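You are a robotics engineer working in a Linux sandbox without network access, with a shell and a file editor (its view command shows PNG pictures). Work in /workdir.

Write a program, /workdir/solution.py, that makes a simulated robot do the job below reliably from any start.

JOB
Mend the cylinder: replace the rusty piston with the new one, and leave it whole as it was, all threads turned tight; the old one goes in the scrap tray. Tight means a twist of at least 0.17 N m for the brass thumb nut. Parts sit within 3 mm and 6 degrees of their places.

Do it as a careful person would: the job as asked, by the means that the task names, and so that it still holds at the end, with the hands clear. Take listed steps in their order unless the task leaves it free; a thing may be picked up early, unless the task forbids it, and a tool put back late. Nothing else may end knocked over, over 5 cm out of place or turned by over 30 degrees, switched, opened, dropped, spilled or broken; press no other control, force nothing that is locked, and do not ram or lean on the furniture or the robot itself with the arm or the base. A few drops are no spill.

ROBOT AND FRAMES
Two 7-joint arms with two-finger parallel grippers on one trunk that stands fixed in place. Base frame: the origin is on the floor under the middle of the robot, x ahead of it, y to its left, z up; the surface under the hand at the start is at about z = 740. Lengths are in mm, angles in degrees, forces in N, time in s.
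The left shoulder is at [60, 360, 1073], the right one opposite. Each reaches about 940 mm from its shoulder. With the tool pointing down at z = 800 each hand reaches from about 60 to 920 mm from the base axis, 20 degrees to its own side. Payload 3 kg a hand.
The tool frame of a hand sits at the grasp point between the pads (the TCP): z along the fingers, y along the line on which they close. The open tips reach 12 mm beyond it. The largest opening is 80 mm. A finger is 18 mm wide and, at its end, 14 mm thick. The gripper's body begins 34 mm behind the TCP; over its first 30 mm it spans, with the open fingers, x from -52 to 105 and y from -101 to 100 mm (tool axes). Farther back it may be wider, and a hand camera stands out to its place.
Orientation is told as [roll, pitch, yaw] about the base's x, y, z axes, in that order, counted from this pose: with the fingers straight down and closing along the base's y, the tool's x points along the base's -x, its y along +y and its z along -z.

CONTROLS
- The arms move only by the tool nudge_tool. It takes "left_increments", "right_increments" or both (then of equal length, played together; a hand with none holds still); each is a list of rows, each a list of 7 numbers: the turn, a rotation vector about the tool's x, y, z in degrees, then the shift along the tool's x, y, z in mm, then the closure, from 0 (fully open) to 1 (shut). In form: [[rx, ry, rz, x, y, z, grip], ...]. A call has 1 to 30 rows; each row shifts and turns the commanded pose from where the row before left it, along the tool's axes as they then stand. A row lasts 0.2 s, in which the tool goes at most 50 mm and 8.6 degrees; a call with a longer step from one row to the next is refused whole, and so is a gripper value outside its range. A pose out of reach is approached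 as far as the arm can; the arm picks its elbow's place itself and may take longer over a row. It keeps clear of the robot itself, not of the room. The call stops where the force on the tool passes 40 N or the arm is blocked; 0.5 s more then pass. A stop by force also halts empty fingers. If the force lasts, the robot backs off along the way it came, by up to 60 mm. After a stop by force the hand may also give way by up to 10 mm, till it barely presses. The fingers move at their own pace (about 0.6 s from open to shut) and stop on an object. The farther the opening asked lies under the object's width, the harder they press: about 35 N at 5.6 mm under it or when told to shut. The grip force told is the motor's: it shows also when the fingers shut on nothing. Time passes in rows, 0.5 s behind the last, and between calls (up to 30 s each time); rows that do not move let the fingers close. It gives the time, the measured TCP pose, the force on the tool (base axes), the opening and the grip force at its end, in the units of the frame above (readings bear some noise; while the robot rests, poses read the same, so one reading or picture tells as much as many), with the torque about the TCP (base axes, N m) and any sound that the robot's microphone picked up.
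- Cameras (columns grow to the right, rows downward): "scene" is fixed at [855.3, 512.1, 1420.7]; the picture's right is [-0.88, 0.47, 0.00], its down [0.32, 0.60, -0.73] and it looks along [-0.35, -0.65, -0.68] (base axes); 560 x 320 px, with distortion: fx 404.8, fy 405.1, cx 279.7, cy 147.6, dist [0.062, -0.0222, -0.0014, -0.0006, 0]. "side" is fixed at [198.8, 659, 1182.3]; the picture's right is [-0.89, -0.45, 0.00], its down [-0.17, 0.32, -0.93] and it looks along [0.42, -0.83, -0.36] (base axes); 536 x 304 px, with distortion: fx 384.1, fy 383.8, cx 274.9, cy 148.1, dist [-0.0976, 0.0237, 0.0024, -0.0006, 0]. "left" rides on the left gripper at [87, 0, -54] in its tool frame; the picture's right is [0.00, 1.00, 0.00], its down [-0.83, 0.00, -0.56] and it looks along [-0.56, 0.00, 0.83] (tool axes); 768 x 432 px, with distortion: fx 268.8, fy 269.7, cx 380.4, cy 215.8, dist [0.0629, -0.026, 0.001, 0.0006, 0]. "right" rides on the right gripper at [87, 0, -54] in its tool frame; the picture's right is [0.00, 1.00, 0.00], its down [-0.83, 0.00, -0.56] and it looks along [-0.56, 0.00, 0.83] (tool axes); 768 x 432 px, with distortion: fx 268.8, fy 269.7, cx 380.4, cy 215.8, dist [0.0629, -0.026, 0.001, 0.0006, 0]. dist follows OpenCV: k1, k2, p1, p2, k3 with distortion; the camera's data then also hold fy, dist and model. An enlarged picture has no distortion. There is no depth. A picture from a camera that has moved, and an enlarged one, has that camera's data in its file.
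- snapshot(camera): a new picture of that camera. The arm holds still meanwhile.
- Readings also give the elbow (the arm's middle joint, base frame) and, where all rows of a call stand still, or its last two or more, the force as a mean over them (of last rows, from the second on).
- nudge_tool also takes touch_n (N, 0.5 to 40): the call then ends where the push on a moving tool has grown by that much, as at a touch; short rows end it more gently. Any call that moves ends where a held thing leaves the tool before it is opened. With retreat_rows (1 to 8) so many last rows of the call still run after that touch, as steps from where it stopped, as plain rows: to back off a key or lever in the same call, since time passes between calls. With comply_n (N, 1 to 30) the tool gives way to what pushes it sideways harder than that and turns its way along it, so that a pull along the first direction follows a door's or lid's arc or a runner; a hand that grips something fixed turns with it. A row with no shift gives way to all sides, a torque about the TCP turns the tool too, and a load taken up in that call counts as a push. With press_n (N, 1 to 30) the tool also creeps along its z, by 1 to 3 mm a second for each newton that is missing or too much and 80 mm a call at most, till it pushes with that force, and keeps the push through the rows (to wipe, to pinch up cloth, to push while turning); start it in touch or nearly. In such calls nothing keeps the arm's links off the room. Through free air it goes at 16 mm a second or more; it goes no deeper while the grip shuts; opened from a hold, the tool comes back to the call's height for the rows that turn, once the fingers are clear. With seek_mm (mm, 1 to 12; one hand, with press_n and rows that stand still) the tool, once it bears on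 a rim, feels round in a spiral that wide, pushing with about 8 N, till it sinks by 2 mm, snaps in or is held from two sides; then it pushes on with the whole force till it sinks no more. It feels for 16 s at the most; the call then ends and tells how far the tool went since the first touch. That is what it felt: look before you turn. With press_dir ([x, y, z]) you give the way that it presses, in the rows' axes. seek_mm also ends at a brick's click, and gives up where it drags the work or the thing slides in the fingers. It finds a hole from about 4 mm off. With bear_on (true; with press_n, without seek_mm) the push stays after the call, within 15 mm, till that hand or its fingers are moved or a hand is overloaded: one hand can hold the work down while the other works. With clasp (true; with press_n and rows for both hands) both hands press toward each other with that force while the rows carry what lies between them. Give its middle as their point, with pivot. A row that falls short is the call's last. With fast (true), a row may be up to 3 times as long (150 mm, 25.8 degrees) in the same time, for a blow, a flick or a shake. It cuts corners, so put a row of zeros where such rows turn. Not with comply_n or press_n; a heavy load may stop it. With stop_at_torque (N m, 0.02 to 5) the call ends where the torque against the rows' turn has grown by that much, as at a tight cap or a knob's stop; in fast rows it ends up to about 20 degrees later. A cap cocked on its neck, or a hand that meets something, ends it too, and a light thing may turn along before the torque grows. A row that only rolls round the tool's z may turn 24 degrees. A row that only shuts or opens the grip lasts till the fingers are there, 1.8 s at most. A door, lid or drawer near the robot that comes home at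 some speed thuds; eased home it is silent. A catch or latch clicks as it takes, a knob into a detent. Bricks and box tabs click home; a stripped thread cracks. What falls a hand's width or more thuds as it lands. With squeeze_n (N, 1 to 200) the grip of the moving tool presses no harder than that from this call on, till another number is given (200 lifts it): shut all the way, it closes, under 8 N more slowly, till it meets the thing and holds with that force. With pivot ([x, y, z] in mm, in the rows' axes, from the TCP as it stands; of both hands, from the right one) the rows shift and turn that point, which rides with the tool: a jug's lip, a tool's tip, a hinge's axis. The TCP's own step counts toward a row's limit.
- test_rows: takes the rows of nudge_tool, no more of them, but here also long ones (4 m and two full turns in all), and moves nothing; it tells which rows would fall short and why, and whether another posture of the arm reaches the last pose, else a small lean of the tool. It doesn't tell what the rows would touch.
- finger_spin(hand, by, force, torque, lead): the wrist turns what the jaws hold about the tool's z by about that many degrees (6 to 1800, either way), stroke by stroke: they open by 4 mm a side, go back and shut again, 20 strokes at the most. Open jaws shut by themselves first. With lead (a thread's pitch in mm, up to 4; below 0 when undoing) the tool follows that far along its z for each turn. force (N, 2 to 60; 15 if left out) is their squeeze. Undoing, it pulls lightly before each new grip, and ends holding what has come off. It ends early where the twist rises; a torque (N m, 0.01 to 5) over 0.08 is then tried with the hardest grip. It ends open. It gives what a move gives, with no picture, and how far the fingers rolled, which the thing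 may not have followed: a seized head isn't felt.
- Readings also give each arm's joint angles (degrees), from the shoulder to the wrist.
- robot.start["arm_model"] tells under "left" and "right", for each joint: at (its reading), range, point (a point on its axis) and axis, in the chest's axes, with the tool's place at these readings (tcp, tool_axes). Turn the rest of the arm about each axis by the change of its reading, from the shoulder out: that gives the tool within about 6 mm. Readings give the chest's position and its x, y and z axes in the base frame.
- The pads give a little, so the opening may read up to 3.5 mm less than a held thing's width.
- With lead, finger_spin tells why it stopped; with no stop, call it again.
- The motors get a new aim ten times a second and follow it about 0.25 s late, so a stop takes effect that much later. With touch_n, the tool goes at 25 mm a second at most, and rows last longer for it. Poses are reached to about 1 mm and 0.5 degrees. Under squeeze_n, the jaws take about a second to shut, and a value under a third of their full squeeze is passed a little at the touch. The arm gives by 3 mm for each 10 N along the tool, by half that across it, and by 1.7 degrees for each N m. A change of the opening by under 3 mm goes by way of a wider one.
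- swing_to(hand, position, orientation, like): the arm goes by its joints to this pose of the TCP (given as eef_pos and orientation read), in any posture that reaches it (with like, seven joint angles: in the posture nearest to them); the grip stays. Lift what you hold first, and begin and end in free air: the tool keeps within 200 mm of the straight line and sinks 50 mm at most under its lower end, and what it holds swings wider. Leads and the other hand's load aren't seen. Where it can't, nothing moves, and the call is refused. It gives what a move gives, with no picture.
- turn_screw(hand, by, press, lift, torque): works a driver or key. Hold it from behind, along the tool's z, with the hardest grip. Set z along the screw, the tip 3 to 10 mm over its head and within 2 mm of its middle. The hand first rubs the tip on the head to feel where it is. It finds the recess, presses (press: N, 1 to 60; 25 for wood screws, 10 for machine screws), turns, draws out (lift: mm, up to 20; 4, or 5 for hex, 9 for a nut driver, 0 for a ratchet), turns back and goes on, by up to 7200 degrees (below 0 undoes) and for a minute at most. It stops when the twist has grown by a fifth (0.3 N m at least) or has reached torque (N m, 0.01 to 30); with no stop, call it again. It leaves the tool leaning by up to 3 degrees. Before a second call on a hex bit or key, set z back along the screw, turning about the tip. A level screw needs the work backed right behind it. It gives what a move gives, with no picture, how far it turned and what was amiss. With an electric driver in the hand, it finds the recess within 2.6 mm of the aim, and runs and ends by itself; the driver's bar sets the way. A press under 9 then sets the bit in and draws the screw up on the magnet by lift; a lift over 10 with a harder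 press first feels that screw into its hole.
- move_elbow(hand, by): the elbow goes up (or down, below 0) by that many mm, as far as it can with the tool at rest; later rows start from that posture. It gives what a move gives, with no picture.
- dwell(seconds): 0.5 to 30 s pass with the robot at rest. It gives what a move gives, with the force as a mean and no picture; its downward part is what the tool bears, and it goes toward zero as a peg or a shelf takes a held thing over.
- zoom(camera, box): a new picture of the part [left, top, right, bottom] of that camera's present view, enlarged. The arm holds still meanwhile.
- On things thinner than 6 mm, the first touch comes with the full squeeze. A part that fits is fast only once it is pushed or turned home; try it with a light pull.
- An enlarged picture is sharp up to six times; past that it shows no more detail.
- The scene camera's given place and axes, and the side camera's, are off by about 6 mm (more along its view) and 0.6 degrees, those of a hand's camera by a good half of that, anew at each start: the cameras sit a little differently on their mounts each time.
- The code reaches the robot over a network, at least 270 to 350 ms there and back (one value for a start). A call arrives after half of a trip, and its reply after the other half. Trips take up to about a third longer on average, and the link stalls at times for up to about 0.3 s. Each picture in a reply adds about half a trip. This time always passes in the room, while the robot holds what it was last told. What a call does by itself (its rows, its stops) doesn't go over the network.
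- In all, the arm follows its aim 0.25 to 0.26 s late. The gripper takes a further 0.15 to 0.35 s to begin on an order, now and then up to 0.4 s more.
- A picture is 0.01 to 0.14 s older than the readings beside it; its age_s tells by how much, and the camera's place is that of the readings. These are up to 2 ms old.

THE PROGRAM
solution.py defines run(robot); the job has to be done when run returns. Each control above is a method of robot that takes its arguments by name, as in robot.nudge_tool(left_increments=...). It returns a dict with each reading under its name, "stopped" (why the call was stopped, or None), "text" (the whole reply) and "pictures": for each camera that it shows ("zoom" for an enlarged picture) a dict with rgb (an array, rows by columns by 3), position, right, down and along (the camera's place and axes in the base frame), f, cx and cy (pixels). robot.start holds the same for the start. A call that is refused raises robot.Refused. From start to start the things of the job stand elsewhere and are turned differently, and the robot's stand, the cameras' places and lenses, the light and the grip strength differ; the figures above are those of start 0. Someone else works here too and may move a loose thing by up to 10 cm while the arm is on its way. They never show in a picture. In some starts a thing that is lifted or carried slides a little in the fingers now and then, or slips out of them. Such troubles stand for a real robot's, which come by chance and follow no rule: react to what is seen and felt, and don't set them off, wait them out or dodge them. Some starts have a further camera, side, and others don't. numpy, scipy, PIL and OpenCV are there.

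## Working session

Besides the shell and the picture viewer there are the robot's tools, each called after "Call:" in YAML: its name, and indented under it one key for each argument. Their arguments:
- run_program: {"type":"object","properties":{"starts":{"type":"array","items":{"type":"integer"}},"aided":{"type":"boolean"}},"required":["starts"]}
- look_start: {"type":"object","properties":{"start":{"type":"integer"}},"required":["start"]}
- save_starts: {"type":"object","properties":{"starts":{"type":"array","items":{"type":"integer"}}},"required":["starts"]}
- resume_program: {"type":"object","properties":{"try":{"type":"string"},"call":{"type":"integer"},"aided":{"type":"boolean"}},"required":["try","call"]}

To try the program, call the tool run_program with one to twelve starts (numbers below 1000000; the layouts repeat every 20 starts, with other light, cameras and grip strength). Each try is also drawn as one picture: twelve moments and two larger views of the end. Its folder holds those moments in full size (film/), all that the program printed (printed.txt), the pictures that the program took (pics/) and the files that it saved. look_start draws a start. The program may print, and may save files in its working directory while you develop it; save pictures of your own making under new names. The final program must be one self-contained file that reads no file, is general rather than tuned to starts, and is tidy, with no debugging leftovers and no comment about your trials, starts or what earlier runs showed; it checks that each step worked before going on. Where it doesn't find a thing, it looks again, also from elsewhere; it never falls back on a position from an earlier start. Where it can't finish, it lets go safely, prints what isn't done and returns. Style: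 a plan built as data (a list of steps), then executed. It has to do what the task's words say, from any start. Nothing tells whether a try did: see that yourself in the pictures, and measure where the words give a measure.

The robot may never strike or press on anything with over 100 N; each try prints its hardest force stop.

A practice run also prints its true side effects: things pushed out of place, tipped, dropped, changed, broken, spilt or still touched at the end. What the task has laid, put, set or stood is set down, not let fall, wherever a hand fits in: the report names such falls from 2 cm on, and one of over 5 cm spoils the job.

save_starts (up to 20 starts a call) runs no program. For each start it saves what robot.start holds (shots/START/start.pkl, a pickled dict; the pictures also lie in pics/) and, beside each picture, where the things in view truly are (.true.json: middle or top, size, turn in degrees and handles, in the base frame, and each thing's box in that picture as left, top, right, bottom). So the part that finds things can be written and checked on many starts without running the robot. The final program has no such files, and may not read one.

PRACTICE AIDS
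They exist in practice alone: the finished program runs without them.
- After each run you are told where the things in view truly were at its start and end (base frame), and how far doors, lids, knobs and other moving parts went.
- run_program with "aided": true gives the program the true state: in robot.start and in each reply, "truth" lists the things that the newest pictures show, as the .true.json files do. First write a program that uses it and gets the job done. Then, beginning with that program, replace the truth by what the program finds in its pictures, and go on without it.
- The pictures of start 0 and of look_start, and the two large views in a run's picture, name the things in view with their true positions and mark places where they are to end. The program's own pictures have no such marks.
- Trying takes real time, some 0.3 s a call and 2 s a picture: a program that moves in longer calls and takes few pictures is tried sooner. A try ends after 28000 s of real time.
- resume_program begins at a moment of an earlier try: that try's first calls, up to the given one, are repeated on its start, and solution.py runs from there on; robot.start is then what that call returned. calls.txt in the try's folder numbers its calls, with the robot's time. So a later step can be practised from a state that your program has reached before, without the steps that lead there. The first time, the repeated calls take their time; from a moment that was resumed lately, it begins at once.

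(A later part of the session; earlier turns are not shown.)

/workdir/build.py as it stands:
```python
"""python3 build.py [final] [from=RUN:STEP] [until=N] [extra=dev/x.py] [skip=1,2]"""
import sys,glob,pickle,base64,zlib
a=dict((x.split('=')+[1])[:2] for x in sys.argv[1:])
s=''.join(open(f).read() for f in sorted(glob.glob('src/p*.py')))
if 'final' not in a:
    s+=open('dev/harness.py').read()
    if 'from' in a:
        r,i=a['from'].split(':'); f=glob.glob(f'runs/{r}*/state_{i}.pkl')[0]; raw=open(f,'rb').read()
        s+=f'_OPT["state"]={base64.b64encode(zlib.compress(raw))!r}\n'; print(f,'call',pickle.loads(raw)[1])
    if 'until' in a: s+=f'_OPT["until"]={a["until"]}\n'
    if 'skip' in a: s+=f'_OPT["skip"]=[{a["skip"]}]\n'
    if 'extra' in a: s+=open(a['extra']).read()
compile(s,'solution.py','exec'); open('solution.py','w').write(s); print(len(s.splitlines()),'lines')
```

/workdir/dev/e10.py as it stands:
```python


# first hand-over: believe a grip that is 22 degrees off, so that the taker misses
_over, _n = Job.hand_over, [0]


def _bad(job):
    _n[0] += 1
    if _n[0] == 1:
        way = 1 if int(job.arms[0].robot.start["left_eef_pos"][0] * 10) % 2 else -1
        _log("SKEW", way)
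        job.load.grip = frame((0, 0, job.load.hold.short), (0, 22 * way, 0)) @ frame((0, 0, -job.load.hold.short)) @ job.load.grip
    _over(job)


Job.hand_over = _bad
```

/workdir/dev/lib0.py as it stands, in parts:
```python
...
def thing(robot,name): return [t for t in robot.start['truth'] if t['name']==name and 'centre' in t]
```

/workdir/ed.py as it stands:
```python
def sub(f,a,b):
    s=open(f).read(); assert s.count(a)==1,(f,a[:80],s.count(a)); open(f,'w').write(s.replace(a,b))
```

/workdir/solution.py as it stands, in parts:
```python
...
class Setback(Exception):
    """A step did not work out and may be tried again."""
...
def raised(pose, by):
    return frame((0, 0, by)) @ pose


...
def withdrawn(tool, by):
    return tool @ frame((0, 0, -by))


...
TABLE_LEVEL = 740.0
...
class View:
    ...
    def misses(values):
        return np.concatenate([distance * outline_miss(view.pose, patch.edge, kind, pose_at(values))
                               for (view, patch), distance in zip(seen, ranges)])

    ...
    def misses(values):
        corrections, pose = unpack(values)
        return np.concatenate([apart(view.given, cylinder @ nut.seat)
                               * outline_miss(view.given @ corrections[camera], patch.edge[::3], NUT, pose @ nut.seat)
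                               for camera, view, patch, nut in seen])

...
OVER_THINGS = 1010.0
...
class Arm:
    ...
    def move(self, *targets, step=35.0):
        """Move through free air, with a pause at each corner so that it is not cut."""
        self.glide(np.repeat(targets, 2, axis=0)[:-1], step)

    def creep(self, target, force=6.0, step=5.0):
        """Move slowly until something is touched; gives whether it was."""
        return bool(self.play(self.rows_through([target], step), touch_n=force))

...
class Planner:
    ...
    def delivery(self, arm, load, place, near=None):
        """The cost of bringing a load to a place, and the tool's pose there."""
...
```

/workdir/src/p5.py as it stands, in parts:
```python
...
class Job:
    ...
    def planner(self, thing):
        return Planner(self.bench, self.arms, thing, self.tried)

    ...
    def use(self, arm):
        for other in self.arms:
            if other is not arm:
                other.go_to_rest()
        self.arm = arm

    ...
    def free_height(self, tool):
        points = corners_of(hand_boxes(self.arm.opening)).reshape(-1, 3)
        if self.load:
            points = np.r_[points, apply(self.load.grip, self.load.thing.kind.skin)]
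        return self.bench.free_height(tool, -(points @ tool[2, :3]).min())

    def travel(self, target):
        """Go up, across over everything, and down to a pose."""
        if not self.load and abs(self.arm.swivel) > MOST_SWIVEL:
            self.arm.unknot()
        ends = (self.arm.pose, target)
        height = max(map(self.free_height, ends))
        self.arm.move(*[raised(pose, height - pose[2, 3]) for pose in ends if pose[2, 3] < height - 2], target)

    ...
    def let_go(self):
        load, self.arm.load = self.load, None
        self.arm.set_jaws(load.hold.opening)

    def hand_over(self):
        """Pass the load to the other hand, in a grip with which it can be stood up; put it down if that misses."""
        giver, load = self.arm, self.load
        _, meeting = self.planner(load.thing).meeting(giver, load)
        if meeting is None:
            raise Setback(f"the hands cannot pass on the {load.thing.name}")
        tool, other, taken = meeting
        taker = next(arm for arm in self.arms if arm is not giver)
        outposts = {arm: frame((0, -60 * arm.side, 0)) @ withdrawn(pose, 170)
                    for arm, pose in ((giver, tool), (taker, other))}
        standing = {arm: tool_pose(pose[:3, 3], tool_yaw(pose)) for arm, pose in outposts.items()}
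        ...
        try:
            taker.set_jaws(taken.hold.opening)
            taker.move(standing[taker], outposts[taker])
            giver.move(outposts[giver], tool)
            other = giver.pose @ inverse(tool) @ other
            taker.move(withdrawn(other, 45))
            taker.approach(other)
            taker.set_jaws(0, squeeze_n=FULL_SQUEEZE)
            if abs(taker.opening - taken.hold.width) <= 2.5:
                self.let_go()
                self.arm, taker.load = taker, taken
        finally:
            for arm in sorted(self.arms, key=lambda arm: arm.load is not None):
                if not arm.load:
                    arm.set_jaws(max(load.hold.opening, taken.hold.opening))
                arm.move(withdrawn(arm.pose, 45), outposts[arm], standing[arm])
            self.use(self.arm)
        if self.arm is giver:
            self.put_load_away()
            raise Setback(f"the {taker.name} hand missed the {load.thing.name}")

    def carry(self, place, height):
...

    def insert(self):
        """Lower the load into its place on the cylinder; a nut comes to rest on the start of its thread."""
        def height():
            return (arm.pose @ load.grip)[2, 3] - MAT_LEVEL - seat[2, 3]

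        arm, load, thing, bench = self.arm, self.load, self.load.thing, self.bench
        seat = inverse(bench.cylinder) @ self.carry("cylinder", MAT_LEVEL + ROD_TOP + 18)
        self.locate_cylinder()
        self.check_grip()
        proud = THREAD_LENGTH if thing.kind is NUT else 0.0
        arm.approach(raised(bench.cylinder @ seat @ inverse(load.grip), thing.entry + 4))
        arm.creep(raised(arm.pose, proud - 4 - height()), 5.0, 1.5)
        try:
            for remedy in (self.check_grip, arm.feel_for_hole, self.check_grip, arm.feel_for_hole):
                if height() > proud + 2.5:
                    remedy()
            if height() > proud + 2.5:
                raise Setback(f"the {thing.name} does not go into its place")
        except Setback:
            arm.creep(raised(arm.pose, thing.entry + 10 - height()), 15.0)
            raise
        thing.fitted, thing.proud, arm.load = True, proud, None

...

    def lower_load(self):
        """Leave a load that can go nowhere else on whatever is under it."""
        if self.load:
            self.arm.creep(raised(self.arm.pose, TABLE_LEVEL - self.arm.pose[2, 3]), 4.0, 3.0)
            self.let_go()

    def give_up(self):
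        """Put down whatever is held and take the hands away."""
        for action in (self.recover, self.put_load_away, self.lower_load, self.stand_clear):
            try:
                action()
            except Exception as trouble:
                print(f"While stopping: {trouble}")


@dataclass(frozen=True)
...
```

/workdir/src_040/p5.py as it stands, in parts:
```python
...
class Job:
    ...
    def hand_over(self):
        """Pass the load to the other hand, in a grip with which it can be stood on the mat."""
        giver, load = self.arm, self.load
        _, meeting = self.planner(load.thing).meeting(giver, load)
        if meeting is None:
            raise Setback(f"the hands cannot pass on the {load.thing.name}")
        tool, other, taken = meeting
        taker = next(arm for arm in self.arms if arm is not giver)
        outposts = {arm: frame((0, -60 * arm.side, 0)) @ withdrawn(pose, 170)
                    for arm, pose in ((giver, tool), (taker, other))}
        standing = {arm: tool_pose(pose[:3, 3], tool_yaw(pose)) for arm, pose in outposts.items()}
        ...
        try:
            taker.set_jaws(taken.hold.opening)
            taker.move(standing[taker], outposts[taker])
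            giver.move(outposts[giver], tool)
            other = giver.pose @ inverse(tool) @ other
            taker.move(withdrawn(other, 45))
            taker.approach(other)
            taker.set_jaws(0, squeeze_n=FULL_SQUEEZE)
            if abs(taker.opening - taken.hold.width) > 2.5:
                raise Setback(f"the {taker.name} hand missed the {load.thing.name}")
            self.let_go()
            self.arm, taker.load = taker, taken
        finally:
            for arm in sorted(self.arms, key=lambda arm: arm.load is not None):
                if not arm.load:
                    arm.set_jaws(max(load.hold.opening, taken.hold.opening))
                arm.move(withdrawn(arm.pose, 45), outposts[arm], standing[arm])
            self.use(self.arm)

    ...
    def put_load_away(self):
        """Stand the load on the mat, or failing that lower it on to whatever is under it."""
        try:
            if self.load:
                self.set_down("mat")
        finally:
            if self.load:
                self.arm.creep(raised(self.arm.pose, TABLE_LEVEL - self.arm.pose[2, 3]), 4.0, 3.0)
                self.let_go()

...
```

```bash
cd /workdir && awk '/#269 /{f=1} f' runs/043_start315/log.txt | grep -v "zoom\|snapshot" | sed 's/ J\[.*E\[[^]]*\]//' | cut -c1-200 | head -75
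```

```text
  #269 t589.4 r n1 {'squeeze_n': 200.0} p[440.6, -99.0, 1068.0] o[40.2, -32.6, 32.3] F[-0.2, 0.1, -0.03] Tz-0.02 op0.2
  #270 t590.8 r n1  p[440.6, -99.0, 1067.9] o[40.2, -32.6, 32.3] F[0.17, -0.02, -0.04] Tz0.0 op34.1
  #271 t594.8 r n16  p[439.4, -287.9, 1179.5] o[-0.1, -0.1, 44.9] F[0.1, -0.9, 0.1] Tz-0.03 op34.1
  #272 t599.1 l n17  p[440.0, 122.9, 1159.6] o[0.3, -0.5, -90.0] F[-1.0, 0.4, -1.9] Tz0.02 op8.3
  #273 t601.7 r n9  p[350.2, -482.1, 1100.7] o[0.4, 0.0, -0.2] F[-0.4, 0.4, 0.0] Tz0.03 op34.1
  #274 t606.1 l n18  p[600.0, -88.1, 843.4] o[0.9, -1.7, -90.2] F[-0.8, -9.1, 32.4] Tz0.06 op8.5
Setback while trying to fit the new piston: the left arm did not get where it was going.
  #275 move_elbow {'hand': 'left', 'by': 150}
     TRUTH new piston (599.0, -80.0, 802.0) 28 -74.0
  #276 t609.9 l n9  p[598.7, -86.6, 989.5] o[-0.1, -0.1, -90.0] F[-0.2, -0.4, -1.5] Tz-0.01 op8.3
  #277 move_elbow {'hand': 'left', 'by': 150}
     TRUTH new piston (599.0, -81.0, 947.0) 24 -74.0
  #278 t612.9 l n2  p[599.4, -86.4, 1008.5] o[-0.1, -0.1, -89.9] F[0.4, 0.1, -1.8] Tz-0.02 op8.3
  #279 t617.5 l n18  p[351.9, 481.4, 1096.2] o[0.2, -0.2, -0.3] F[-0.3, -0.9, -1.2] Tz0.0 op8.3
  #280 swing_to {'hand': 'left', 'position': [350.0, 480.0, 1100.0], 'orientation': [0, 0, 0], 'like': [6.5, -17.8, 6.9, 137.3, 2.4, 60.5, 11.9]}
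     TRUTH new piston (345.0, 480.0, 1057.0) 24 16.0
  #281 t624.8 l n30  p[540.7, 68.1, 917.7] o[0.5, -0.1, -0.3] F[0.5, -0.3, 0.2] Tz-0.02 op0.0 STOP stopped in row 27 (left hand): the held thing left the tool
Setback while trying to fit the new piston: the new piston slipped out of the fingers.
  #282 t626.2 l n1  p[539.9, 69.0, 918.0] o[0.5, 0.0, -0.2] F[-0.26, 0.02, 0.18] Tz-0.01 op9.9
  #283 t628.0 l n5  p[423.5, 108.4, 1010.5] o[-0.1, -0.3, -34.8] F[0.8, -0.2, -0.4] Tz0.0 op9.9
     TRUTH new piston (538.0, 111.0, 781.0) 100 -160.0
     fit_plate: 80.0 [528.79  39.06 752.  ] yaw 101.66 tilt 0.0 d [-0.11  0.41] 0.11 
     take_in: first nut [ 438. -130.  752.]; second nut [582. 211. 752.]; cover [479. 190. 752.]; scrap tray [ 588. -234.  752.]; rusty piston [ 589. -232.  756.] 
  #285 t630.6 l n6  p[380.9, 54.1, 1008.7] o[0.3, -0.1, 7.2] F[0.4, 0.1, -0.2] Tz-0.02 op9.9
     candidates: new piston  
  #287 t634.1 l n11  p[467.5, 186.3, 1009.8] o[-0.2, -0.2, -73.8] F[0.2, 0.2, -0.2] Tz-0.01 op9.9
     candidates: new piston [503. 122. 788.] 
  #289 t637.9 l n12  p[472.0, 108.8, 909.1] o[0.2, 0.0, 21.8] F[0.2, -0.4, -0.5] Tz0.0 op9.9
  #291 t640.5 l n7  p[474.6, 137.3, 910.0] o[-0.1, 0.0, -28.5] F[-0.7, -0.5, 0.4] Tz0.0 op9.9
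  #293 t643.2 l n7  p[496.0, 153.8, 909.9] o[0.1, 0.1, -78.3] F[-1.0, -0.6, 0.7] Tz-0.03 op9.9
     fit_outline: blue n3 [503.9  121.81 778.61] yaw 0.00 tilt 0.0 miss 1.62 d [ 0.61 -0.44 -0.62] 
     measure: blue n3 [494.71 124.97 789.28] yaw -17.48 tilt 101.8 axis [ 0.93 -0.29 -0.2 ] (1.2s)
     settle: new piston fitted False proud 0.0 [494.71 124.97 789.28] yaw -17.48 tilt 101.8 
     pick: new piston -> cylinder: left [509.02 129.77 806.17] tyaw 75.1 lean 27.5 hold (0, 0, 8.5) short 21.0 exact False grip turn [-49.01  94.15  94.15] (5.8s)
  #295 t652.1 l n1  p[495.9, 154.1, 909.9] o[0.1, 0.1, -78.0] F[-0.05, 0.03, -0.02] Tz0.0 op31.8
  #296 t658.5 l n28  p[510.2, 130.0, 861.3] o[13.0, 24.7, 77.9] F[-0.4, -0.7, -0.5] Tz-0.02 op31.8
     fit_outline: blue n1 [495.06 126.11 789.28] yaw -17.48 tilt 101.8 miss 0.63 d [0.35 1.14 0.  ] 
  #298 t661.6 l n9 {'touch_n': 6.0} p[508.2, 130.7, 820.7] o[12.7, 24.3, 77.8] F[-0.9, -0.5, -0.1] Tz0.05 op31.8
  #299 t663.0 l n3 {'touch_n': 6.0} p[508.3, 130.4, 806.8] o[12.7, 24.3, 77.7] F[-0.5, -1.0, 0.2] Tz-0.02 op31.8
  #300 t664.1 l n1 {'touch_n': 6.0} p[509.7, 131.3, 806.8] o[13.5, 24.3, 78.6] F[-1.1, 0.1, 0.1] Tz-0.02 op31.8
  #301 t665.4 l n1 {'squeeze_n': 200.0} p[509.8, 131.4, 806.8] o[13.3, 24.3, 78.5] F[0.11, -0.22, 0.11] Tz0.01 op17.4
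  #302 t666.9 l n3 {'touch_n': 9.0} p[512.5, 133.7, 814.8] o[13.5, 24.3, 78.6] F[-0.5, 0.4, -1.4] Tz-0.02 op17.4
  #303 t672.3 l n18  p[439.2, 123.2, 1155.6] o[0.1, 0.1, 0.0] F[-0.2, -0.1, -1.1] Tz-0.03 op17.2
  #304 t673.3 r n1  p[350.2, -482.0, 1100.4] o[0.2, 0.1, 0.1] F[0.01, -0.03, 0.02] Tz-0.05 op34.1
  #305 t677.9 r n19  p[438.1, -318.4, 1193.7] o[4.9, -50.6, 82.2] F[-0.3, 0.5, 0.3] Tz0.03 op34.1
  #306 t681.7 l n15  p[439.1, -71.4, 1053.0] o[-51.2, -0.2, 0.0] F[-0.4, 0.0, -1.1] Tz0.01 op17.2
  #307 t683.5 r n5  p[434.0, -165.2, 1118.7] o[4.9, -50.6, 82.2] F[-0.5, -0.5, -0.4] Tz-0.03 op34.1
  #308 t685.7 r n7 {'touch_n': 6.0} p[439.6, -138.4, 1096.7] o[4.4, -51.0, 82.7] F[-0.8, 0.2, -0.1] Tz0.01 op34.1
  #309 t687.1 r n3 {'touch_n': 6.0} p[438.7, -127.4, 1087.1] o[4.4, -50.3, 82.7] F[-0.3, -0.4, 0.0] Tz-0.03 op34.1
  #310 t688.1 r n1 {'touch_n': 6.0} p[438.8, -127.7, 1089.3] o[5.0, -50.7, 82.2] F[-0.2, 0.4, -0.1] Tz0.02 op34.1
  #311 t689.5 r n1 {'squeeze_n': 200.0} p[438.9, -127.7, 1089.2] o[5.0, -50.6, 82.2] F[0.19, -0.06, 0.03] Tz0.04 op11.1
  #312 t690.9 l n1  p[439.4, -71.1, 1052.5] o[-51.2, -0.1, -0.1] F[0.02, 0.31, -0.25] Tz0.02 op31.9
  #313 t692.5 l n1  p[439.4, -71.1, 1052.5] o[-51.1, -0.1, -0.1] F[0.13, -0.07, -0.23] Tz0.03 op34.0
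  #314 t696.7 l n17  p[441.1, 123.9, 1156.2] o[-0.3, -0.1, -0.1] F[-0.9, -0.1, -0.2] Tz0.03 op34.0
  #315 t700.7 r n16  p[436.7, -320.1, 1193.2] o[-0.2, -0.1, 84.7] F[-0.2, 0.0, -0.9] Tz-0.02 op11.0
  #316 t704.1 l n13  p[350.0, 481.7, 1101.4] o[-0.2, -0.1, -0.2] F[0.0, 0.3, 0.1] Tz0.01 op34.0
  #317 t708.5 r n18  p[619.8, -87.4, 870.9] o[0.2, -12.0, 90.0] F[0.0, -0.4, -2.0] Tz0.0 op11.0
     carry: [620. -90. 752.] yaw 90.00 tilt 0.0 
  #318 t711.3 r n10 {'touch_n': 4.0} p[618.0, -91.8, 837.5] o[0.1, -12.0, 90.0] F[-1.0, 0.6, -1.0] Tz0.0 op11.0
  #319 t714.1 r n22 {'touch_n': 3.0} p[620.7, -91.5, 825.8] o[0.2, -12.0, 90.0] F[0.2, 0.2, 0.6] Tz-0.01 op11.1 STOP stopped in row 10 (right hand): TOUCH
  #320 t715.3 r n1  p[619.3, -91.1, 825.8] o[0.1, -12.0, 90.0] F[0.03, -0.07, 0.04] Tz-0.02 op34.1
  #321 t716.7 r n3  p[618.8, -89.8, 879.2] o[0.1, -12.0, 90.0] F[-0.2, 0.8, 0.0] Tz0.02 op34.1
  #322 t719.6 r n10  p[435.9, -41.1, 1010.8] o[-0.2, 0.0, 40.1] F[0.5, -0.4, -0.3] Tz-0.01 op34.1
     TRUTH new piston (620.0, -103.0, 799.0) 0 -64.0
     fit_plate: 80.0 [528.71  39.   752.  ] yaw 101.79 tilt 0.0 d [-0.2   0.35] 0.24 
     take_in: first nut [ 438. -130.  752.]; second nut [582. 211. 752.]; cover [479. 190. 752.]; scrap tray [ 586. -234.  752.]; rusty piston [ 589. -232.  756.]; new piston [ 620. -103.  752.]? 
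  #324 t722.4 r n7  p[496.6, -71.1, 1010.2] o[0.3, -0.1, -15.3] F[0.6, 0.0, 0.0] Tz0.0 op34.1
     candidates: new piston  
  #326 t725.9 r n11  p[567.5, -215.4, 1008.5] o[0.1, 0.1, 65.2] F[-0.4, 0.8, 0.7] Tz-0.02 op34.1
     candidates: new piston [ 620. -102.  761.] 
  #328 t729.6 r n12  p[575.1, -82.8, 912.1] o[-0.1, 0.2, -25.7] F[0.4, 0.0, -0.8] Tz0.04 op34.1
  #330 t732.2 r n7  p[571.6, -121.6, 909.3] o[-0.2, -0.4, 24.9] F[0.2, 0.6, -0.5] Tz0.0 op34.1
  #332 t734.9 r n7  p[608.7, -153.0, 910.3] o[0.3, 0.3, 74.9] F[-0.9, -0.4, 0.8] Tz-0.01 op34.1
     fit_outline: blue n3 [ 620.04 -102.16  753.03] yaw 0.00 tilt 0.0 miss 0.28 d [ 0.05 -0.03  0.6 ] 
     measure: blue n3 [ 620.04 -102.16  753.03] yaw 0.00 tilt 0.0 axis [0. 0. 1.] 
```

```bash
cd /workdir && grep -n "Hold(\|^class Hold\|^class Load\|^class Kind\|^class Thing\|^NEW_PISTON\|^RUSTY_PISTON\|^COVER =\|^NUT =" src/p*.py; sed -n '/^class Hold/,/^TRAY =/p' src/p1.py | head -150
```

```text
src/p1.py:139:class Hold:
src/p1.py:154:class Kind:
src/p1.py:187:NUT = Kind("brass", lathe(*NUT_RIM, (12.4, 4.0), (7.5, 0.0)), lathe(*NUT_RIM),
src/p1.py:189:           (*(Hold((0, 0, z), 24.4, 33.0, short) for z, short in ((9.25, 5.75), (12.0, 7.5), (7.0, 7.5))),
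src/p1.py:190:            *(Hold((0, 0, 7.5), 14.6, 26.0, 8.0, roll) for roll in (90, -90)), Hold((0, 0, 6.0), 24.4, 33.0, 10.0),
src/p1.py:191:            *(Hold((0, 0, 7.5), 14.6, 22.0, 14.0, roll) for roll in (90, -90))))
src/p1.py:194:COVER = Kind("brass", lathe(*BUSH_RIM, (11.6, 20.0)), lathe(*BUSH_RIM),
src/p1.py:197:             (*(Hold((x, 0, 13.0), 49.6, 68.0, 8.0) for x in (0, 27, -27)),
src/p1.py:198:              *(Hold((x, 0, 12.0), 15.6, 32.0, 5.0, roll) for x in (34, -34) for roll in (90, -90)),
src/p1.py:199:              Hold((0, 0, 23.0), 23.0, 36.0, 9.7, on_boss=True),
src/p1.py:200:              Hold((0, 0, 2.0), 38.0, 50.0, 10.3, 180, on_boss=True)),
src/p1.py:206:               (Hold((0, 0, 72.0), 11.4, 34.0), Hold((0, 0, 39.0), 11.4, 30.0, 2.5),
src/p1.py:207:                *(Hold((0, 0, 8.5), 38.6, 58.0, short) for short in (1.0, 6.0)),
src/p1.py:208:                *(Hold((0, 0, 8.5), 16.6, 32.0, 21.0, roll) for roll in (90, -90))),
src/p1.py:210:NEW_PISTON = Kind("blue", lathe(*PISTON_HEAD), lathe(*PISTON_HEAD), *PISTON_BODY)
src/p1.py:211:RUSTY_PISTON = Kind("rust", lathe(*PISTON_HEAD, (6.0, 80.0)), lathe(*PISTON_HEAD, (0.0, 79.0)), *PISTON_BODY)
src/p1.py:219:class Thing:
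src/p1.py:231:class Load:
class Hold:
    """A place on a thing for the pads."""
    centre: tuple
    width: float
    opening: float      # of the jaws on their way to it
    short: float = 0.0  # the TCP stops this far short of the centre
    roll: float = 0.0   # about the thing's x; at 0 the jaws close along its y
    on_boss: bool = False   # whether only the fingertips have it, by a low round boss

    def grip(self, yaw, lean):
        """The thing's pose in the frame of a tool that holds it here."""
        return inverse(withdrawn(frame(self.centre, (self.roll, 0, 0)) @ tool_pose((0, 0, 0), yaw, lean), self.short))


@dataclass(frozen=True, eq=False)
class Kind:
    """A sort of thing; its origin is the middle of its foot."""
    colour: str
    hull: np.ndarray        # its coloured patch stays inside the outline of these points
    core: np.ndarray        # and covers the outline of these
    skin: np.ndarray        # points all over it, for a hand to miss
    holds: tuple = ()       # the first is the one for fitting it
    leans: tuple = (0,)     # at which it may be gripped for that
    play: float = 8.0       # how far it can slide in the fingers and still be held
    is_round: bool = True

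    @property
    def middle(self):
        return (self.hull.min(0) + self.hull.max(0)) / 2


TABLE_LEVEL = 740.0
MAT_LEVEL = TABLE_LEVEL + 12.0
LEAFLET_GAP, LEAFLET_SLOPE, LEAFLET_TOP = 20.0, np.radians(26), 1005.0  # it leans back from behind the mat
TRAY_HALF, TRAY_FLOOR = np.array([80.0, 60.0]), 4.0
BASE_PLATE = (80.0, 60.0, 14.5)     # half x, half y and height of the edges of the bare metal faces
COVER_PLATE = (58.0, 25.0, 20.0)
BASE_TOP, COVER_UNDERSIDE = 16.0, 4.0
STUD_OFFSET = 44.0                  # from the bore's axis, along the cylinder's x
PISTON_SEAT, COVER_SEAT, NUT_SEAT = 34.0, 76.0, 96.0
BARREL_TOP, STUD_TOP, ROD_TOP = 80.0, 107.0, 128.0
THREAD_LENGTH, THREAD_PITCH = 6.08, 1.0

CYLINDER_SKIN = np.concatenate([sheet(*BASE_PLATE[:2], BASE_TOP), sheet(58, 25, PISTON_SEAT), sheet(8, 45, PISTON_SEAT),
                                lathe((25.0, BARREL_TOP), (12.0, BARREL_TOP), every=4),
                                *(lathe((3.0, STUD_TOP), every=18) + (side * STUD_OFFSET, 0, 0) for side in (-1, 1))])

NUT_RIM = ((11.8, 15.0), (12.4, 14.2))
NUT = Kind("brass", lathe(*NUT_RIM, (12.4, 4.0), (7.5, 0.0)), lathe(*NUT_RIM),
           lathe((7.5, 0.0), (12.4, 3.5), (12.4, 15.0), (4.0, 15.0), every=6),
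           (*(Hold((0, 0, z), 24.4, 33.0, short) for z, short in ((9.25, 5.75), (12.0, 7.5), (7.0, 7.5))),
            *(Hold((0, 0, 7.5), 14.6, 26.0, 8.0, roll) for roll in (90, -90)), Hold((0, 0, 6.0), 24.4, 33.0, 10.0),
            *(Hold((0, 0, 7.5), 14.6, 22.0, 14.0, roll) for roll in (90, -90))))

BUSH_RIM = ((11.0, 26.0), (11.6, 25.2))
COVER = Kind("brass", lathe(*BUSH_RIM, (11.6, 20.0)), lathe(*BUSH_RIM),
             np.r_[sheet(*COVER_PLATE), sheet(*COVER_PLATE[:2], COVER_UNDERSIDE),
                   lathe((19.0, 0.0), (11.6, 26.0), every=6)],
             (*(Hold((x, 0, 13.0), 49.6, 68.0, 8.0) for x in (0, 27, -27)),
              *(Hold((x, 0, 12.0), 15.6, 32.0, 5.0, roll) for x in (34, -34) for roll in (90, -90)),
              Hold((0, 0, 23.0), 23.0, 36.0, 9.7, on_boss=True),
              Hold((0, 0, 2.0), 38.0, 50.0, 10.3, 180, on_boss=True)),
             is_round=False)

PISTON_HEAD = ((18.8, 0.0), (19.5, 0.8), (19.5, 16.2), (18.8, 17.0))
PISTON_ROD = tuple((6.0, z) for z in range(24, 95, 10))
PISTON_BODY = (lathe((19.5, 0.0), (19.5, 17.0), (12.0, 17.0), *PISTON_ROD, every=6),
               (Hold((0, 0, 72.0), 11.4, 34.0), Hold((0, 0, 39.0), 11.4, 30.0, 2.5),
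                *(Hold((0, 0, 8.5), 38.6, 58.0, short) for short in (1.0, 6.0)),
                *(Hold((0, 0, 8.5), 16.6, 32.0, 21.0, roll) for roll in (90, -90))),
               (0, 12, 24, -12), 30.0)
NEW_PISTON = Kind("blue", lathe(*PISTON_HEAD), lathe(*PISTON_HEAD), *PISTON_BODY)
RUSTY_PISTON = Kind("rust", lathe(*PISTON_HEAD, (6.0, 80.0)), lathe(*PISTON_HEAD, (0.0, 79.0)), *PISTON_BODY)

TRAY = Kind("red", np.r_[slab(*TRAY_HALF - 3, (0,), 10), slab(*TRAY_HALF, (30,), 10)], lathe((5.0, 15.0)),
```

```bash
cd /workdir && grep -H "pick: .*piston.*exact False" runs/0[2-4]*/log.txt | sed 's/runs\///; s/\/log.txt: *pick://; s/\[[^]]*\] tyaw [-0-9.]*//' | cut -c1-150
```

```text
020_start115 rusty piston -> tray: right  lean 8.2 hold (0, 0, 72.0) short 0.0 exact False grip turn [ -0. -90.  -0.] (3.9s)
025_start122 rusty piston -> tray: right  lean 1.5 hold (0, 0, 39.0) short 2.5 exact False grip turn [  -0. -100.   -0.] (1.9s)
025_start122 rusty piston -> tray: right  lean 1.5 hold (0, 0, 39.0) short 2.5 exact False grip turn [  -0. -100.   -0.] (2.1s)
026_start135 new piston -> cylinder: left  lean 20.5 hold (0, 0, 8.5) short 6.0 exact False grip turn [ 0. 75.  0.] (7.5s)
026_start138 new piston -> cylinder: left  lean 0.0 hold (0, 0, 72.0) short 0.0 exact False grip turn [0. 5. 0.] (3.3s)
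026_start139 new piston -> cylinder: right  lean 3.7 hold (0, 0, 8.5) short 1.0 exact False grip turn [ 0. 65.  0.] (5.1s)
027_start155 new piston -> cylinder: left  lean 14.2 hold (0, 0, 8.5) short 6.0 exact False grip turn [ 0. 70.  0.] (11.0s)
027_start159 new piston -> cylinder: right  lean 8.4 hold (0, 0, 8.5) short 6.0 exact False grip turn [ 0. 70.  0.] (5.7s)
030_start200 rusty piston -> tray: right  lean 1.4 hold (0, 0, 39.0) short 2.5 exact False grip turn [  -0. -100.   -0.] 
043_start295 new piston -> cylinder: left  lean 16.3 hold (0, 0, 8.5) short 6.0 exact False grip turn [ 0. 70.  0.] (2.1s)
043_start299 new piston -> cylinder: right  lean 4.9 hold (0, 0, 8.5) short 1.0 exact False grip turn [ 0. 65.  0.] (1.9s)
043_start299 new piston -> cylinder: right  lean 2.0 hold (0, 0, 8.5) short 6.0 exact False grip turn [  0. 100.   0.] (2.4s)
043_start315 new piston -> cylinder: left  lean 9.6 hold (0, 0, 8.5) short 6.0 exact False grip turn [ 0. 75.  0.] (2.0s)
043_start315 new piston -> cylinder: left  lean 1.7 hold (0, 0, 39.0) short 2.5 exact False grip turn [  0. 100.   0.] (2.1s)
043_start315 new piston -> cylinder: left  lean 27.5 hold (0, 0, 8.5) short 21.0 exact False grip turn [-49.01  94.15  94.15] (5.8s)
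043_start319 new piston -> cylinder: right  lean 4.2 hold (0, 0, 8.5) short 1.0 exact False grip turn [ 0. 65.  0.] (1.7s)
```

```bash
cd /workdir && cp src_040/p5.py src/p5.py && cat > e_.py <<'EOF'
from ed import sub
f = "src/p5.py"
sub(f, '''        """Pass the load to the other hand, in a grip with which it can be stood on the mat."""
''', '''        """Pass the load to the other hand, in a grip with which it can be stood up; put it down if that misses."""
''')
sub(f, '''            if abs(taker.opening - taken.hold.width) > 2.5:
                raise Setback(f"the {taker.name} hand missed the {load.thing.name}")
            self.let_go()
            self.arm, taker.load = taker, taken
''', '''            if abs(taker.opening - taken.hold.width) <= 2.5:
                self.let_go()
                self.arm, taker.load = taker, taken
''')
sub(f, '''                arm.move(withdrawn(arm.pose, 45), outposts[arm], standing[arm])
            self.use(self.arm)
''', '''                arm.move(withdrawn(arm.pose, 45), outposts[arm], standing[arm])
            self.use(self.arm)
        if self.arm is giver:
            self.lower_load()
            raise Setback(f"the {taker.name} hand missed the {load.thing.name}")
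''')
sub(f, '''    def insert(self):
''', '''    def lower_load(self):
        """Lower the load by touch, however it sits in the fingers; over a free spot, if the hand can get to one."""
        arm, load = self.arm, self.load
        try:
            _, tool = self.planner(load.thing).delivery(arm, load, "mat, as it lies", arm.pose)
            if tool is not None:
                self.travel(raised(tool, OVER_THINGS - tool[2, 3]))
        finally:
            if self.load:
                arm.creep(raised(arm.pose, TABLE_LEVEL - arm.pose[2, 3]), 4.0, 3.0)
                self.let_go()
                load.thing.sure = False

    def insert(self):
''')
sub(f, '''        """Stand the load on the mat, or failing that lower it on to whatever is under it."""
''', '''        """Stand the load on the mat, or failing that lower it as it is held."""
''')
sub(f, '''            if self.load:
                self.arm.creep(raised(self.arm.pose, TABLE_LEVEL - self.arm.pose[2, 3]), 4.0, 3.0)
                self.let_go()
''', '''            if self.load:
                self.lower_load()
''')
sub("dev/e10.py", "    _over(job)\n", "        job.load.thing.pose = job.arm.pose @ job.load.grip\n    _over(job)\n")
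EOF
python3 e_.py && diff src/p5.py src_040/p5.py; awk 'length>120' src/p*.py; cat dev/e10.py | tail -14; python3 build.py extra=dev/e10.py until=8 && python3 -m py_compile solution.py
```

```text
276c276
<         """Pass the load to the other hand, in a grip with which it can be stood up; put it down if that misses."""
---
>         """Pass the load to the other hand, in a grip with which it can be stood on the mat."""
295,297c295,298
<             if abs(taker.opening - taken.hold.width) <= 2.5:
<                 self.let_go()
<                 self.arm, taker.load = taker, taken
---
>             if abs(taker.opening - taken.hold.width) > 2.5:
>                 raise Setback(f"the {taker.name} hand missed the {load.thing.name}")
>             self.let_go()
>             self.arm, taker.load = taker, taken
304,306d304
<         if self.arm is giver:
<             self.lower_load()
<             raise Setback(f"the {taker.name} hand missed the {load.thing.name}")
338,350d335
<     def lower_load(self):
<         """Lower the load by touch, however it sits in the fingers; over a free spot, if the hand can get to one."""
<         arm, load = self.arm, self.load
<         try:
<             _, tool = self.planner(load.thing).delivery(arm, load, "mat, as it lies", arm.pose)
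<             if tool is not None:
<                 self.travel(raised(tool, OVER_THINGS - tool[2, 3]))
<         finally:
<             if self.load:
<                 arm.creep(raised(arm.pose, TABLE_LEVEL - arm.pose[2, 3]), 4.0, 3.0)
<                 self.let_go()
<                 load.thing.sure = False
< 
555c540
<         """Stand the load on the mat, or failing that lower it as it is held."""
---
>         """Stand the load on the mat, or failing that lower it on to whatever is under it."""
561c546,547
<                 self.lower_load()
---
>                 self.arm.creep(raised(self.arm.pose, TABLE_LEVEL - self.arm.pose[2, 3]), 4.0, 3.0)
>                 self.let_go()
_over, _n = Job.hand_over, [0]


def _bad(job):
    _n[0] += 1
    if _n[0] == 1:
        way = 1 if int(job.arms[0].robot.start["left_eef_pos"][0] * 10) % 2 else -1
        _log("SKEW", way)
        job.load.grip = frame((0, 0, job.load.hold.short), (0, 22 * way, 0)) @ frame((0, 0, -job.load.hold.short)) @ job.load.grip
        job.load.thing.pose = job.arm.pose @ job.load.grip
    _over(job)


Job.hand_over = _bad
2066 lines
```

Call:
run_program:
  starts: [295,299,315,319,335,339]
  aided: true

```text
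start 295: the program ran to its end; ended at 540 s after 231 calls; force stops 0; side effects: none; picture: runs/044_start295/film.png
truly, at the start (base frame, mm): demonstration cylinder middle [528.0, 39.0, 805.0], turned -79.0 degrees; new piston middle [751.0, 164.0, 778.0], turned 22.0 degrees; cylinder cover middle [528.0, 39.0, 841.0], turned -79.0 degrees; brass thumb nut middle [520.0, 82.0, 855.0], turned -79.0 degrees; brass thumb nut middle [537.0, -4.0, 855.0], turned -79.0 degrees; rusty piston middle [528.0, 39.0, 833.0], turned -79.0 degrees; scrap tray top [588.0, -235.0, 756.0], turned 88.0 degrees; scrap tray middle [588.0, -235.0, 767.0], turned -92.0 degrees; cylinder service board middle [535.0, 17.0, 746.0], turned -92.0 degrees; cylinder leaflet middle [872.0, 99.0, 873.0], turned -81.0 degrees
truly, at the end (base frame, mm): demonstration cylinder middle [528.0, 39.0, 805.0], turned -78.0 degrees; new piston middle [529.0, 39.0, 833.0], turned -97.0 degrees; cylinder cover middle [480.0, 191.0, 765.0], turned -75.0 degrees; brass thumb nut middle [582.0, 210.0, 759.0], turned 16.0 degrees; brass thumb nut middle [440.0, -109.0, 759.0], turned 18.0 degrees; rusty piston middle [589.0, -234.0, 803.0], turned -78.0 degrees; scrap tray top [588.0, -235.0, 756.0], turned 88.0 degrees; cylinder service board middle [536.0, 17.0, 746.0], turned -92.0 degrees; scrap tray middle [588.0, -235.0, 767.0], turned -92.0 degrees; cylinder leaflet middle [872.0, 99.0, 873.0], turned -81.0 degrees; yellow light sensor middle [494.0, 669.0, 749.0], turned -15.0 degrees
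Setback while trying to fit the new piston: the hands cannot pass on the new piston.
Setback while trying to fit the new piston: the left hand cannot bring the new piston to the mat.
Setback while trying to fit the new piston: the left hand cannot bring the new piston to the mat.
Setback while trying to fit the new piston: the left hand cannot bring the new piston to the mat.
FINISHED at call 231

start 299: the program ran to its end; ended at 577 s after 237 calls; force stops 0; side effects: none; picture: runs/044_start299/film.png
truly, at the start (base frame, mm): demonstration cylinder middle [514.0, -139.0, 805.0], turned -112.0 degrees; new piston middle [753.0, -40.0, 778.0], turned -121.0 degrees; cylinder cover middle [514.0, -139.0, 841.0], turned -112.0 degrees; brass thumb nut middle [531.0, -98.0, 855.0], turned -112.0 degrees; brass thumb nut middle [498.0, -179.0, 855.0], turned -112.0 degrees; rusty piston middle [514.0, -139.0, 833.0], turned -112.0 degrees; scrap tray top [603.0, -332.0, 756.0], turned 92.0 degrees; scrap tray middle [603.0, -332.0, 767.0], turned -88.0 degrees; cylinder service board middle [535.0, -84.0, 746.0], turned -88.0 degrees; cylinder leaflet middle [875.0, -131.0, 873.0], turned -84.0 degrees
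truly, at the end (base frame, mm): demonstration cylinder middle [514.0, -138.0, 805.0], turned -112.0 degrees; new piston middle [514.0, -138.0, 833.0], turned -60.0 degrees; cylinder cover middle [560.0, 150.0, 765.0], turned -105.0 degrees; brass thumb nut middle [581.0, 30.0, 759.0], turned 13.0 degrees; brass thumb nut middle [480.0, 50.0, 759.0], turned 16.0 degrees; rusty piston middle [600.0, -331.0, 803.0], turned -119.0 degrees; scrap tray top [603.0, -332.0, 756.0], turned 92.0 degrees; cylinder service board middle [535.0, -84.0, 746.0], turned -88.0 degrees; scrap tray middle [603.0, -332.0, 767.0], turned -88.0 degrees; cylinder leaflet middle [875.0, -131.0, 873.0], turned -84.0 degrees
Setback while trying to fit the new piston: the left hand missed the new piston.
FINISHED at call 237

start 315: the program ran to its end; ended at 608 s after 285 calls; force stops 1, the hardest at 40 N; side effects: none; picture: runs/044_start315/film.png
truly, at the start (base frame, mm): demonstration cylinder middle [528.0, 39.0, 805.0], turned -79.0 degrees; new piston middle [751.0, 164.0, 778.0], turned 22.0 degrees; cylinder cover middle [528.0, 39.0, 841.0], turned -79.0 degrees; brass thumb nut middle [520.0, 82.0, 855.0], turned -79.0 degrees; brass thumb nut middle [537.0, -4.0, 855.0], turned -79.0 degrees; rusty piston middle [528.0, 39.0, 833.0], turned -79.0 degrees; scrap tray top [588.0, -235.0, 756.0], turned 88.0 degrees; scrap tray middle [588.0, -235.0, 767.0], turned -92.0 degrees; cylinder service board middle [535.0, 17.0, 746.0], turned -92.0 degrees
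truly, at the end (base frame, mm): demonstration cylinder middle [528.0, 39.0, 805.0], turned -78.0 degrees; new piston middle [528.0, 39.0, 833.0], turned -75.0 degrees; cylinder cover middle [440.0, -211.0, 765.0], turned -90.0 degrees; brass thumb nut middle [579.0, 210.0, 759.0], turned -53.0 degrees; brass thumb nut middle [440.0, -109.0, 759.0], turned 6.0 degrees; rusty piston middle [588.0, -233.0, 803.0], turned -77.0 degrees; scrap tray top [588.0, -235.0, 756.0], turned 88.0 degrees; cylinder service board middle [535.0, 17.0, 746.0], turned -92.0 degrees; scrap tray middle [588.0, -235.0, 767.0], turned -92.0 degrees; cylinder leaflet middle [872.0, 99.0, 873.0], turned -81.0 degrees; yellow light sensor middle [494.0, 669.0, 749.0], turned -15.0 degrees
Setback while trying to take off the second nut: the second nut slipped out of the fingers.
Setback while trying to fit the new piston: the hands cannot pass on the new piston.
Setback while trying to fit the new piston: the left hand cannot bring the new piston to the mat.
Setback while trying to fit the new piston: the left hand cannot bring the new piston to the mat.
Setback while trying to fit the new piston: the left hand cannot bring the new piston to the mat.
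Setback while trying to fit the new piston: the new piston slipped out of the fingers.
FINISHED at call 285

start 319: the program ran to its end; ended at 506 s after 224 calls; force stops 0; side effects: none; picture: runs/044_start319/film.png
truly, at the start (base frame, mm): demonstration cylinder middle [514.0, -139.0, 805.0], turned -112.0 degrees; new piston middle [753.0, -40.0, 778.0], turned -121.0 degrees; cylinder cover middle [514.0, -139.0, 841.0], turned -112.0 degrees; brass thumb nut middle [531.0, -98.0, 855.0], turned -112.0 degrees; brass thumb nut middle [498.0, -179.0, 855.0], turned -112.0 degrees; rusty piston middle [514.0, -139.0, 833.0], turned -112.0 degrees; scrap tray top [603.0, -332.0, 756.0], turned 92.0 degrees; scrap tray middle [603.0, -332.0, 767.0], turned -88.0 degrees; cylinder service board middle [535.0, -84.0, 746.0], turned -88.0 degrees
truly, at the end (base frame, mm): demonstration cylinder middle [514.0, -138.0, 805.0], turned -112.0 degrees; new piston middle [514.0, -138.0, 833.0], turned -71.0 degrees; cylinder cover middle [559.0, 151.0, 765.0], turned -105.0 degrees; brass thumb nut middle [580.0, 30.0, 759.0], turned 12.0 degrees; brass thumb nut middle [479.0, 50.0, 759.0], turned 18.0 degrees; rusty piston middle [601.0, -332.0, 803.0], turned -119.0 degrees; scrap tray top [603.0, -332.0, 756.0], turned 92.0 degrees; cylinder service board middle [535.0, -84.0, 746.0], turned -88.0 degrees; scrap tray middle [603.0, -332.0, 767.0], turned -88.0 degrees; cylinder leaflet middle [875.0, -131.0, 873.0], turned -84.0 degrees
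Setback while trying to fit the new piston: the hands cannot pass on the new piston.
Setback while trying to fit the new piston: the right hand cannot bring the new piston to the mat.
Setback while trying to fit the new piston: the right hand cannot bring the new piston to the mat.
Setback while trying to fit the new piston: the right hand cannot bring the new piston to the mat.
FINISHED at call 224

start 335: the program ran to its end; ended at 652 s after 273 calls; force stops 0; side effects: none; picture: runs/044_start335/film.png
truly, at the start (base frame, mm): demonstration cylinder middle [528.0, 39.0, 805.0], turned -79.0 degrees; new piston middle [751.0, 164.0, 778.0], turned 22.0 degrees; cylinder cover middle [528.0, 39.0, 841.0], turned -79.0 degrees; brass thumb nut middle [520.0, 82.0, 855.0], turned -79.0 degrees; brass thumb nut middle [537.0, -4.0, 855.0], turned -79.0 degrees; rusty piston middle [528.0, 39.0, 833.0], turned -79.0 degrees; scrap tray top [588.0, -235.0, 756.0], turned 88.0 degrees; scrap tray middle [588.0, -235.0, 767.0], turned -92.0 degrees; cylinder leaflet middle [872.0, 99.0, 873.0], turned -81.0 degrees; cylinder service board middle [535.0, 17.0, 746.0], turned -92.0 degrees
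truly, at the end (base frame, mm): demonstration cylinder middle [528.0, 39.0, 805.0], turned -78.0 degrees; new piston middle [527.0, 39.0, 833.0], turned -104.0 degrees; cylinder cover middle [481.0, 231.0, 765.0], turned -60.0 degrees; brass thumb nut middle [581.0, 210.0, 759.0], turned 16.0 degrees; brass thumb nut middle [440.0, -109.0, 759.0], turned 17.0 degrees; rusty piston middle [588.0, -234.0, 803.0], turned -77.0 degrees; scrap tray top [588.0, -235.0, 756.0], turned 88.0 degrees; cylinder service board middle [535.0, 17.0, 746.0], turned -92.0 degrees; scrap tray middle [588.0, -235.0, 767.0], turned -92.0 degrees; cylinder leaflet middle [872.0, 99.0, 873.0], turned -81.0 degrees; yellow light sensor middle [494.0, 669.0, 749.0], turned -15.0 degrees
Setback while trying to fit the new piston: something is in the way of the right hand.
Setback while trying to fit the new piston: something is in the way of the right hand.
Setback while trying to fit the new piston: the right hand missed the new piston.
FINISHED at call 273

start 339: the program ran to its end; ended at 544 s after 232 calls; force stops 0; side effects: none; picture: runs/044_start339/film.png
truly, at the start (base frame, mm): demonstration cylinder middle [514.0, -139.0, 805.0], turned -112.0 degrees; new piston middle [753.0, -40.0, 778.0], turned -121.0 degrees; cylinder cover middle [514.0, -139.0, 841.0], turned -112.0 degrees; brass thumb nut middle [531.0, -98.0, 855.0], turned -112.0 degrees; brass thumb nut middle [498.0, -180.0, 855.0], turned -112.0 degrees; rusty piston middle [514.0, -139.0, 833.0], turned -112.0 degrees; scrap tray top [603.0, -332.0, 756.0], turned 92.0 degrees; scrap tray middle [603.0, -332.0, 767.0], turned -88.0 degrees; cylinder service board middle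 [535.0, -84.0, 746.0], turned -88.0 degrees
truly, at the end (base frame, mm): demonstration cylinder middle [514.0, -139.0, 805.0], turned -112.0 degrees; new piston middle [514.0, -139.0, 833.0], turned -71.0 degrees; cylinder cover middle [520.0, 130.0, 765.0], turned -105.0 degrees; brass thumb nut middle [578.0, 30.0, 759.0], turned 6.0 degrees; brass thumb nut middle [461.0, 30.0, 759.0], turned -45.0 degrees; rusty piston middle [599.0, -331.0, 803.0], turned -119.0 degrees; scrap tray top [603.0, -332.0, 756.0], turned 92.0 degrees; cylinder service board middle [535.0, -84.0, 746.0], turned -88.0 degrees; scrap tray middle [603.0, -332.0, 767.0], turned -88.0 degrees; cylinder leaflet middle [875.0, -131.0, 873.0], turned -84.0 degrees
Setback while trying to fit the new piston: the hands cannot pass on the new piston.
Setback while trying to fit the new piston: the right hand cannot bring the new piston to the mat.
Setback while trying to fit the new piston: the right hand cannot bring the new piston to the mat.
Setback while trying to fit the new piston: the right hand cannot bring the new piston to the mat.
FINISHED at call 232
```

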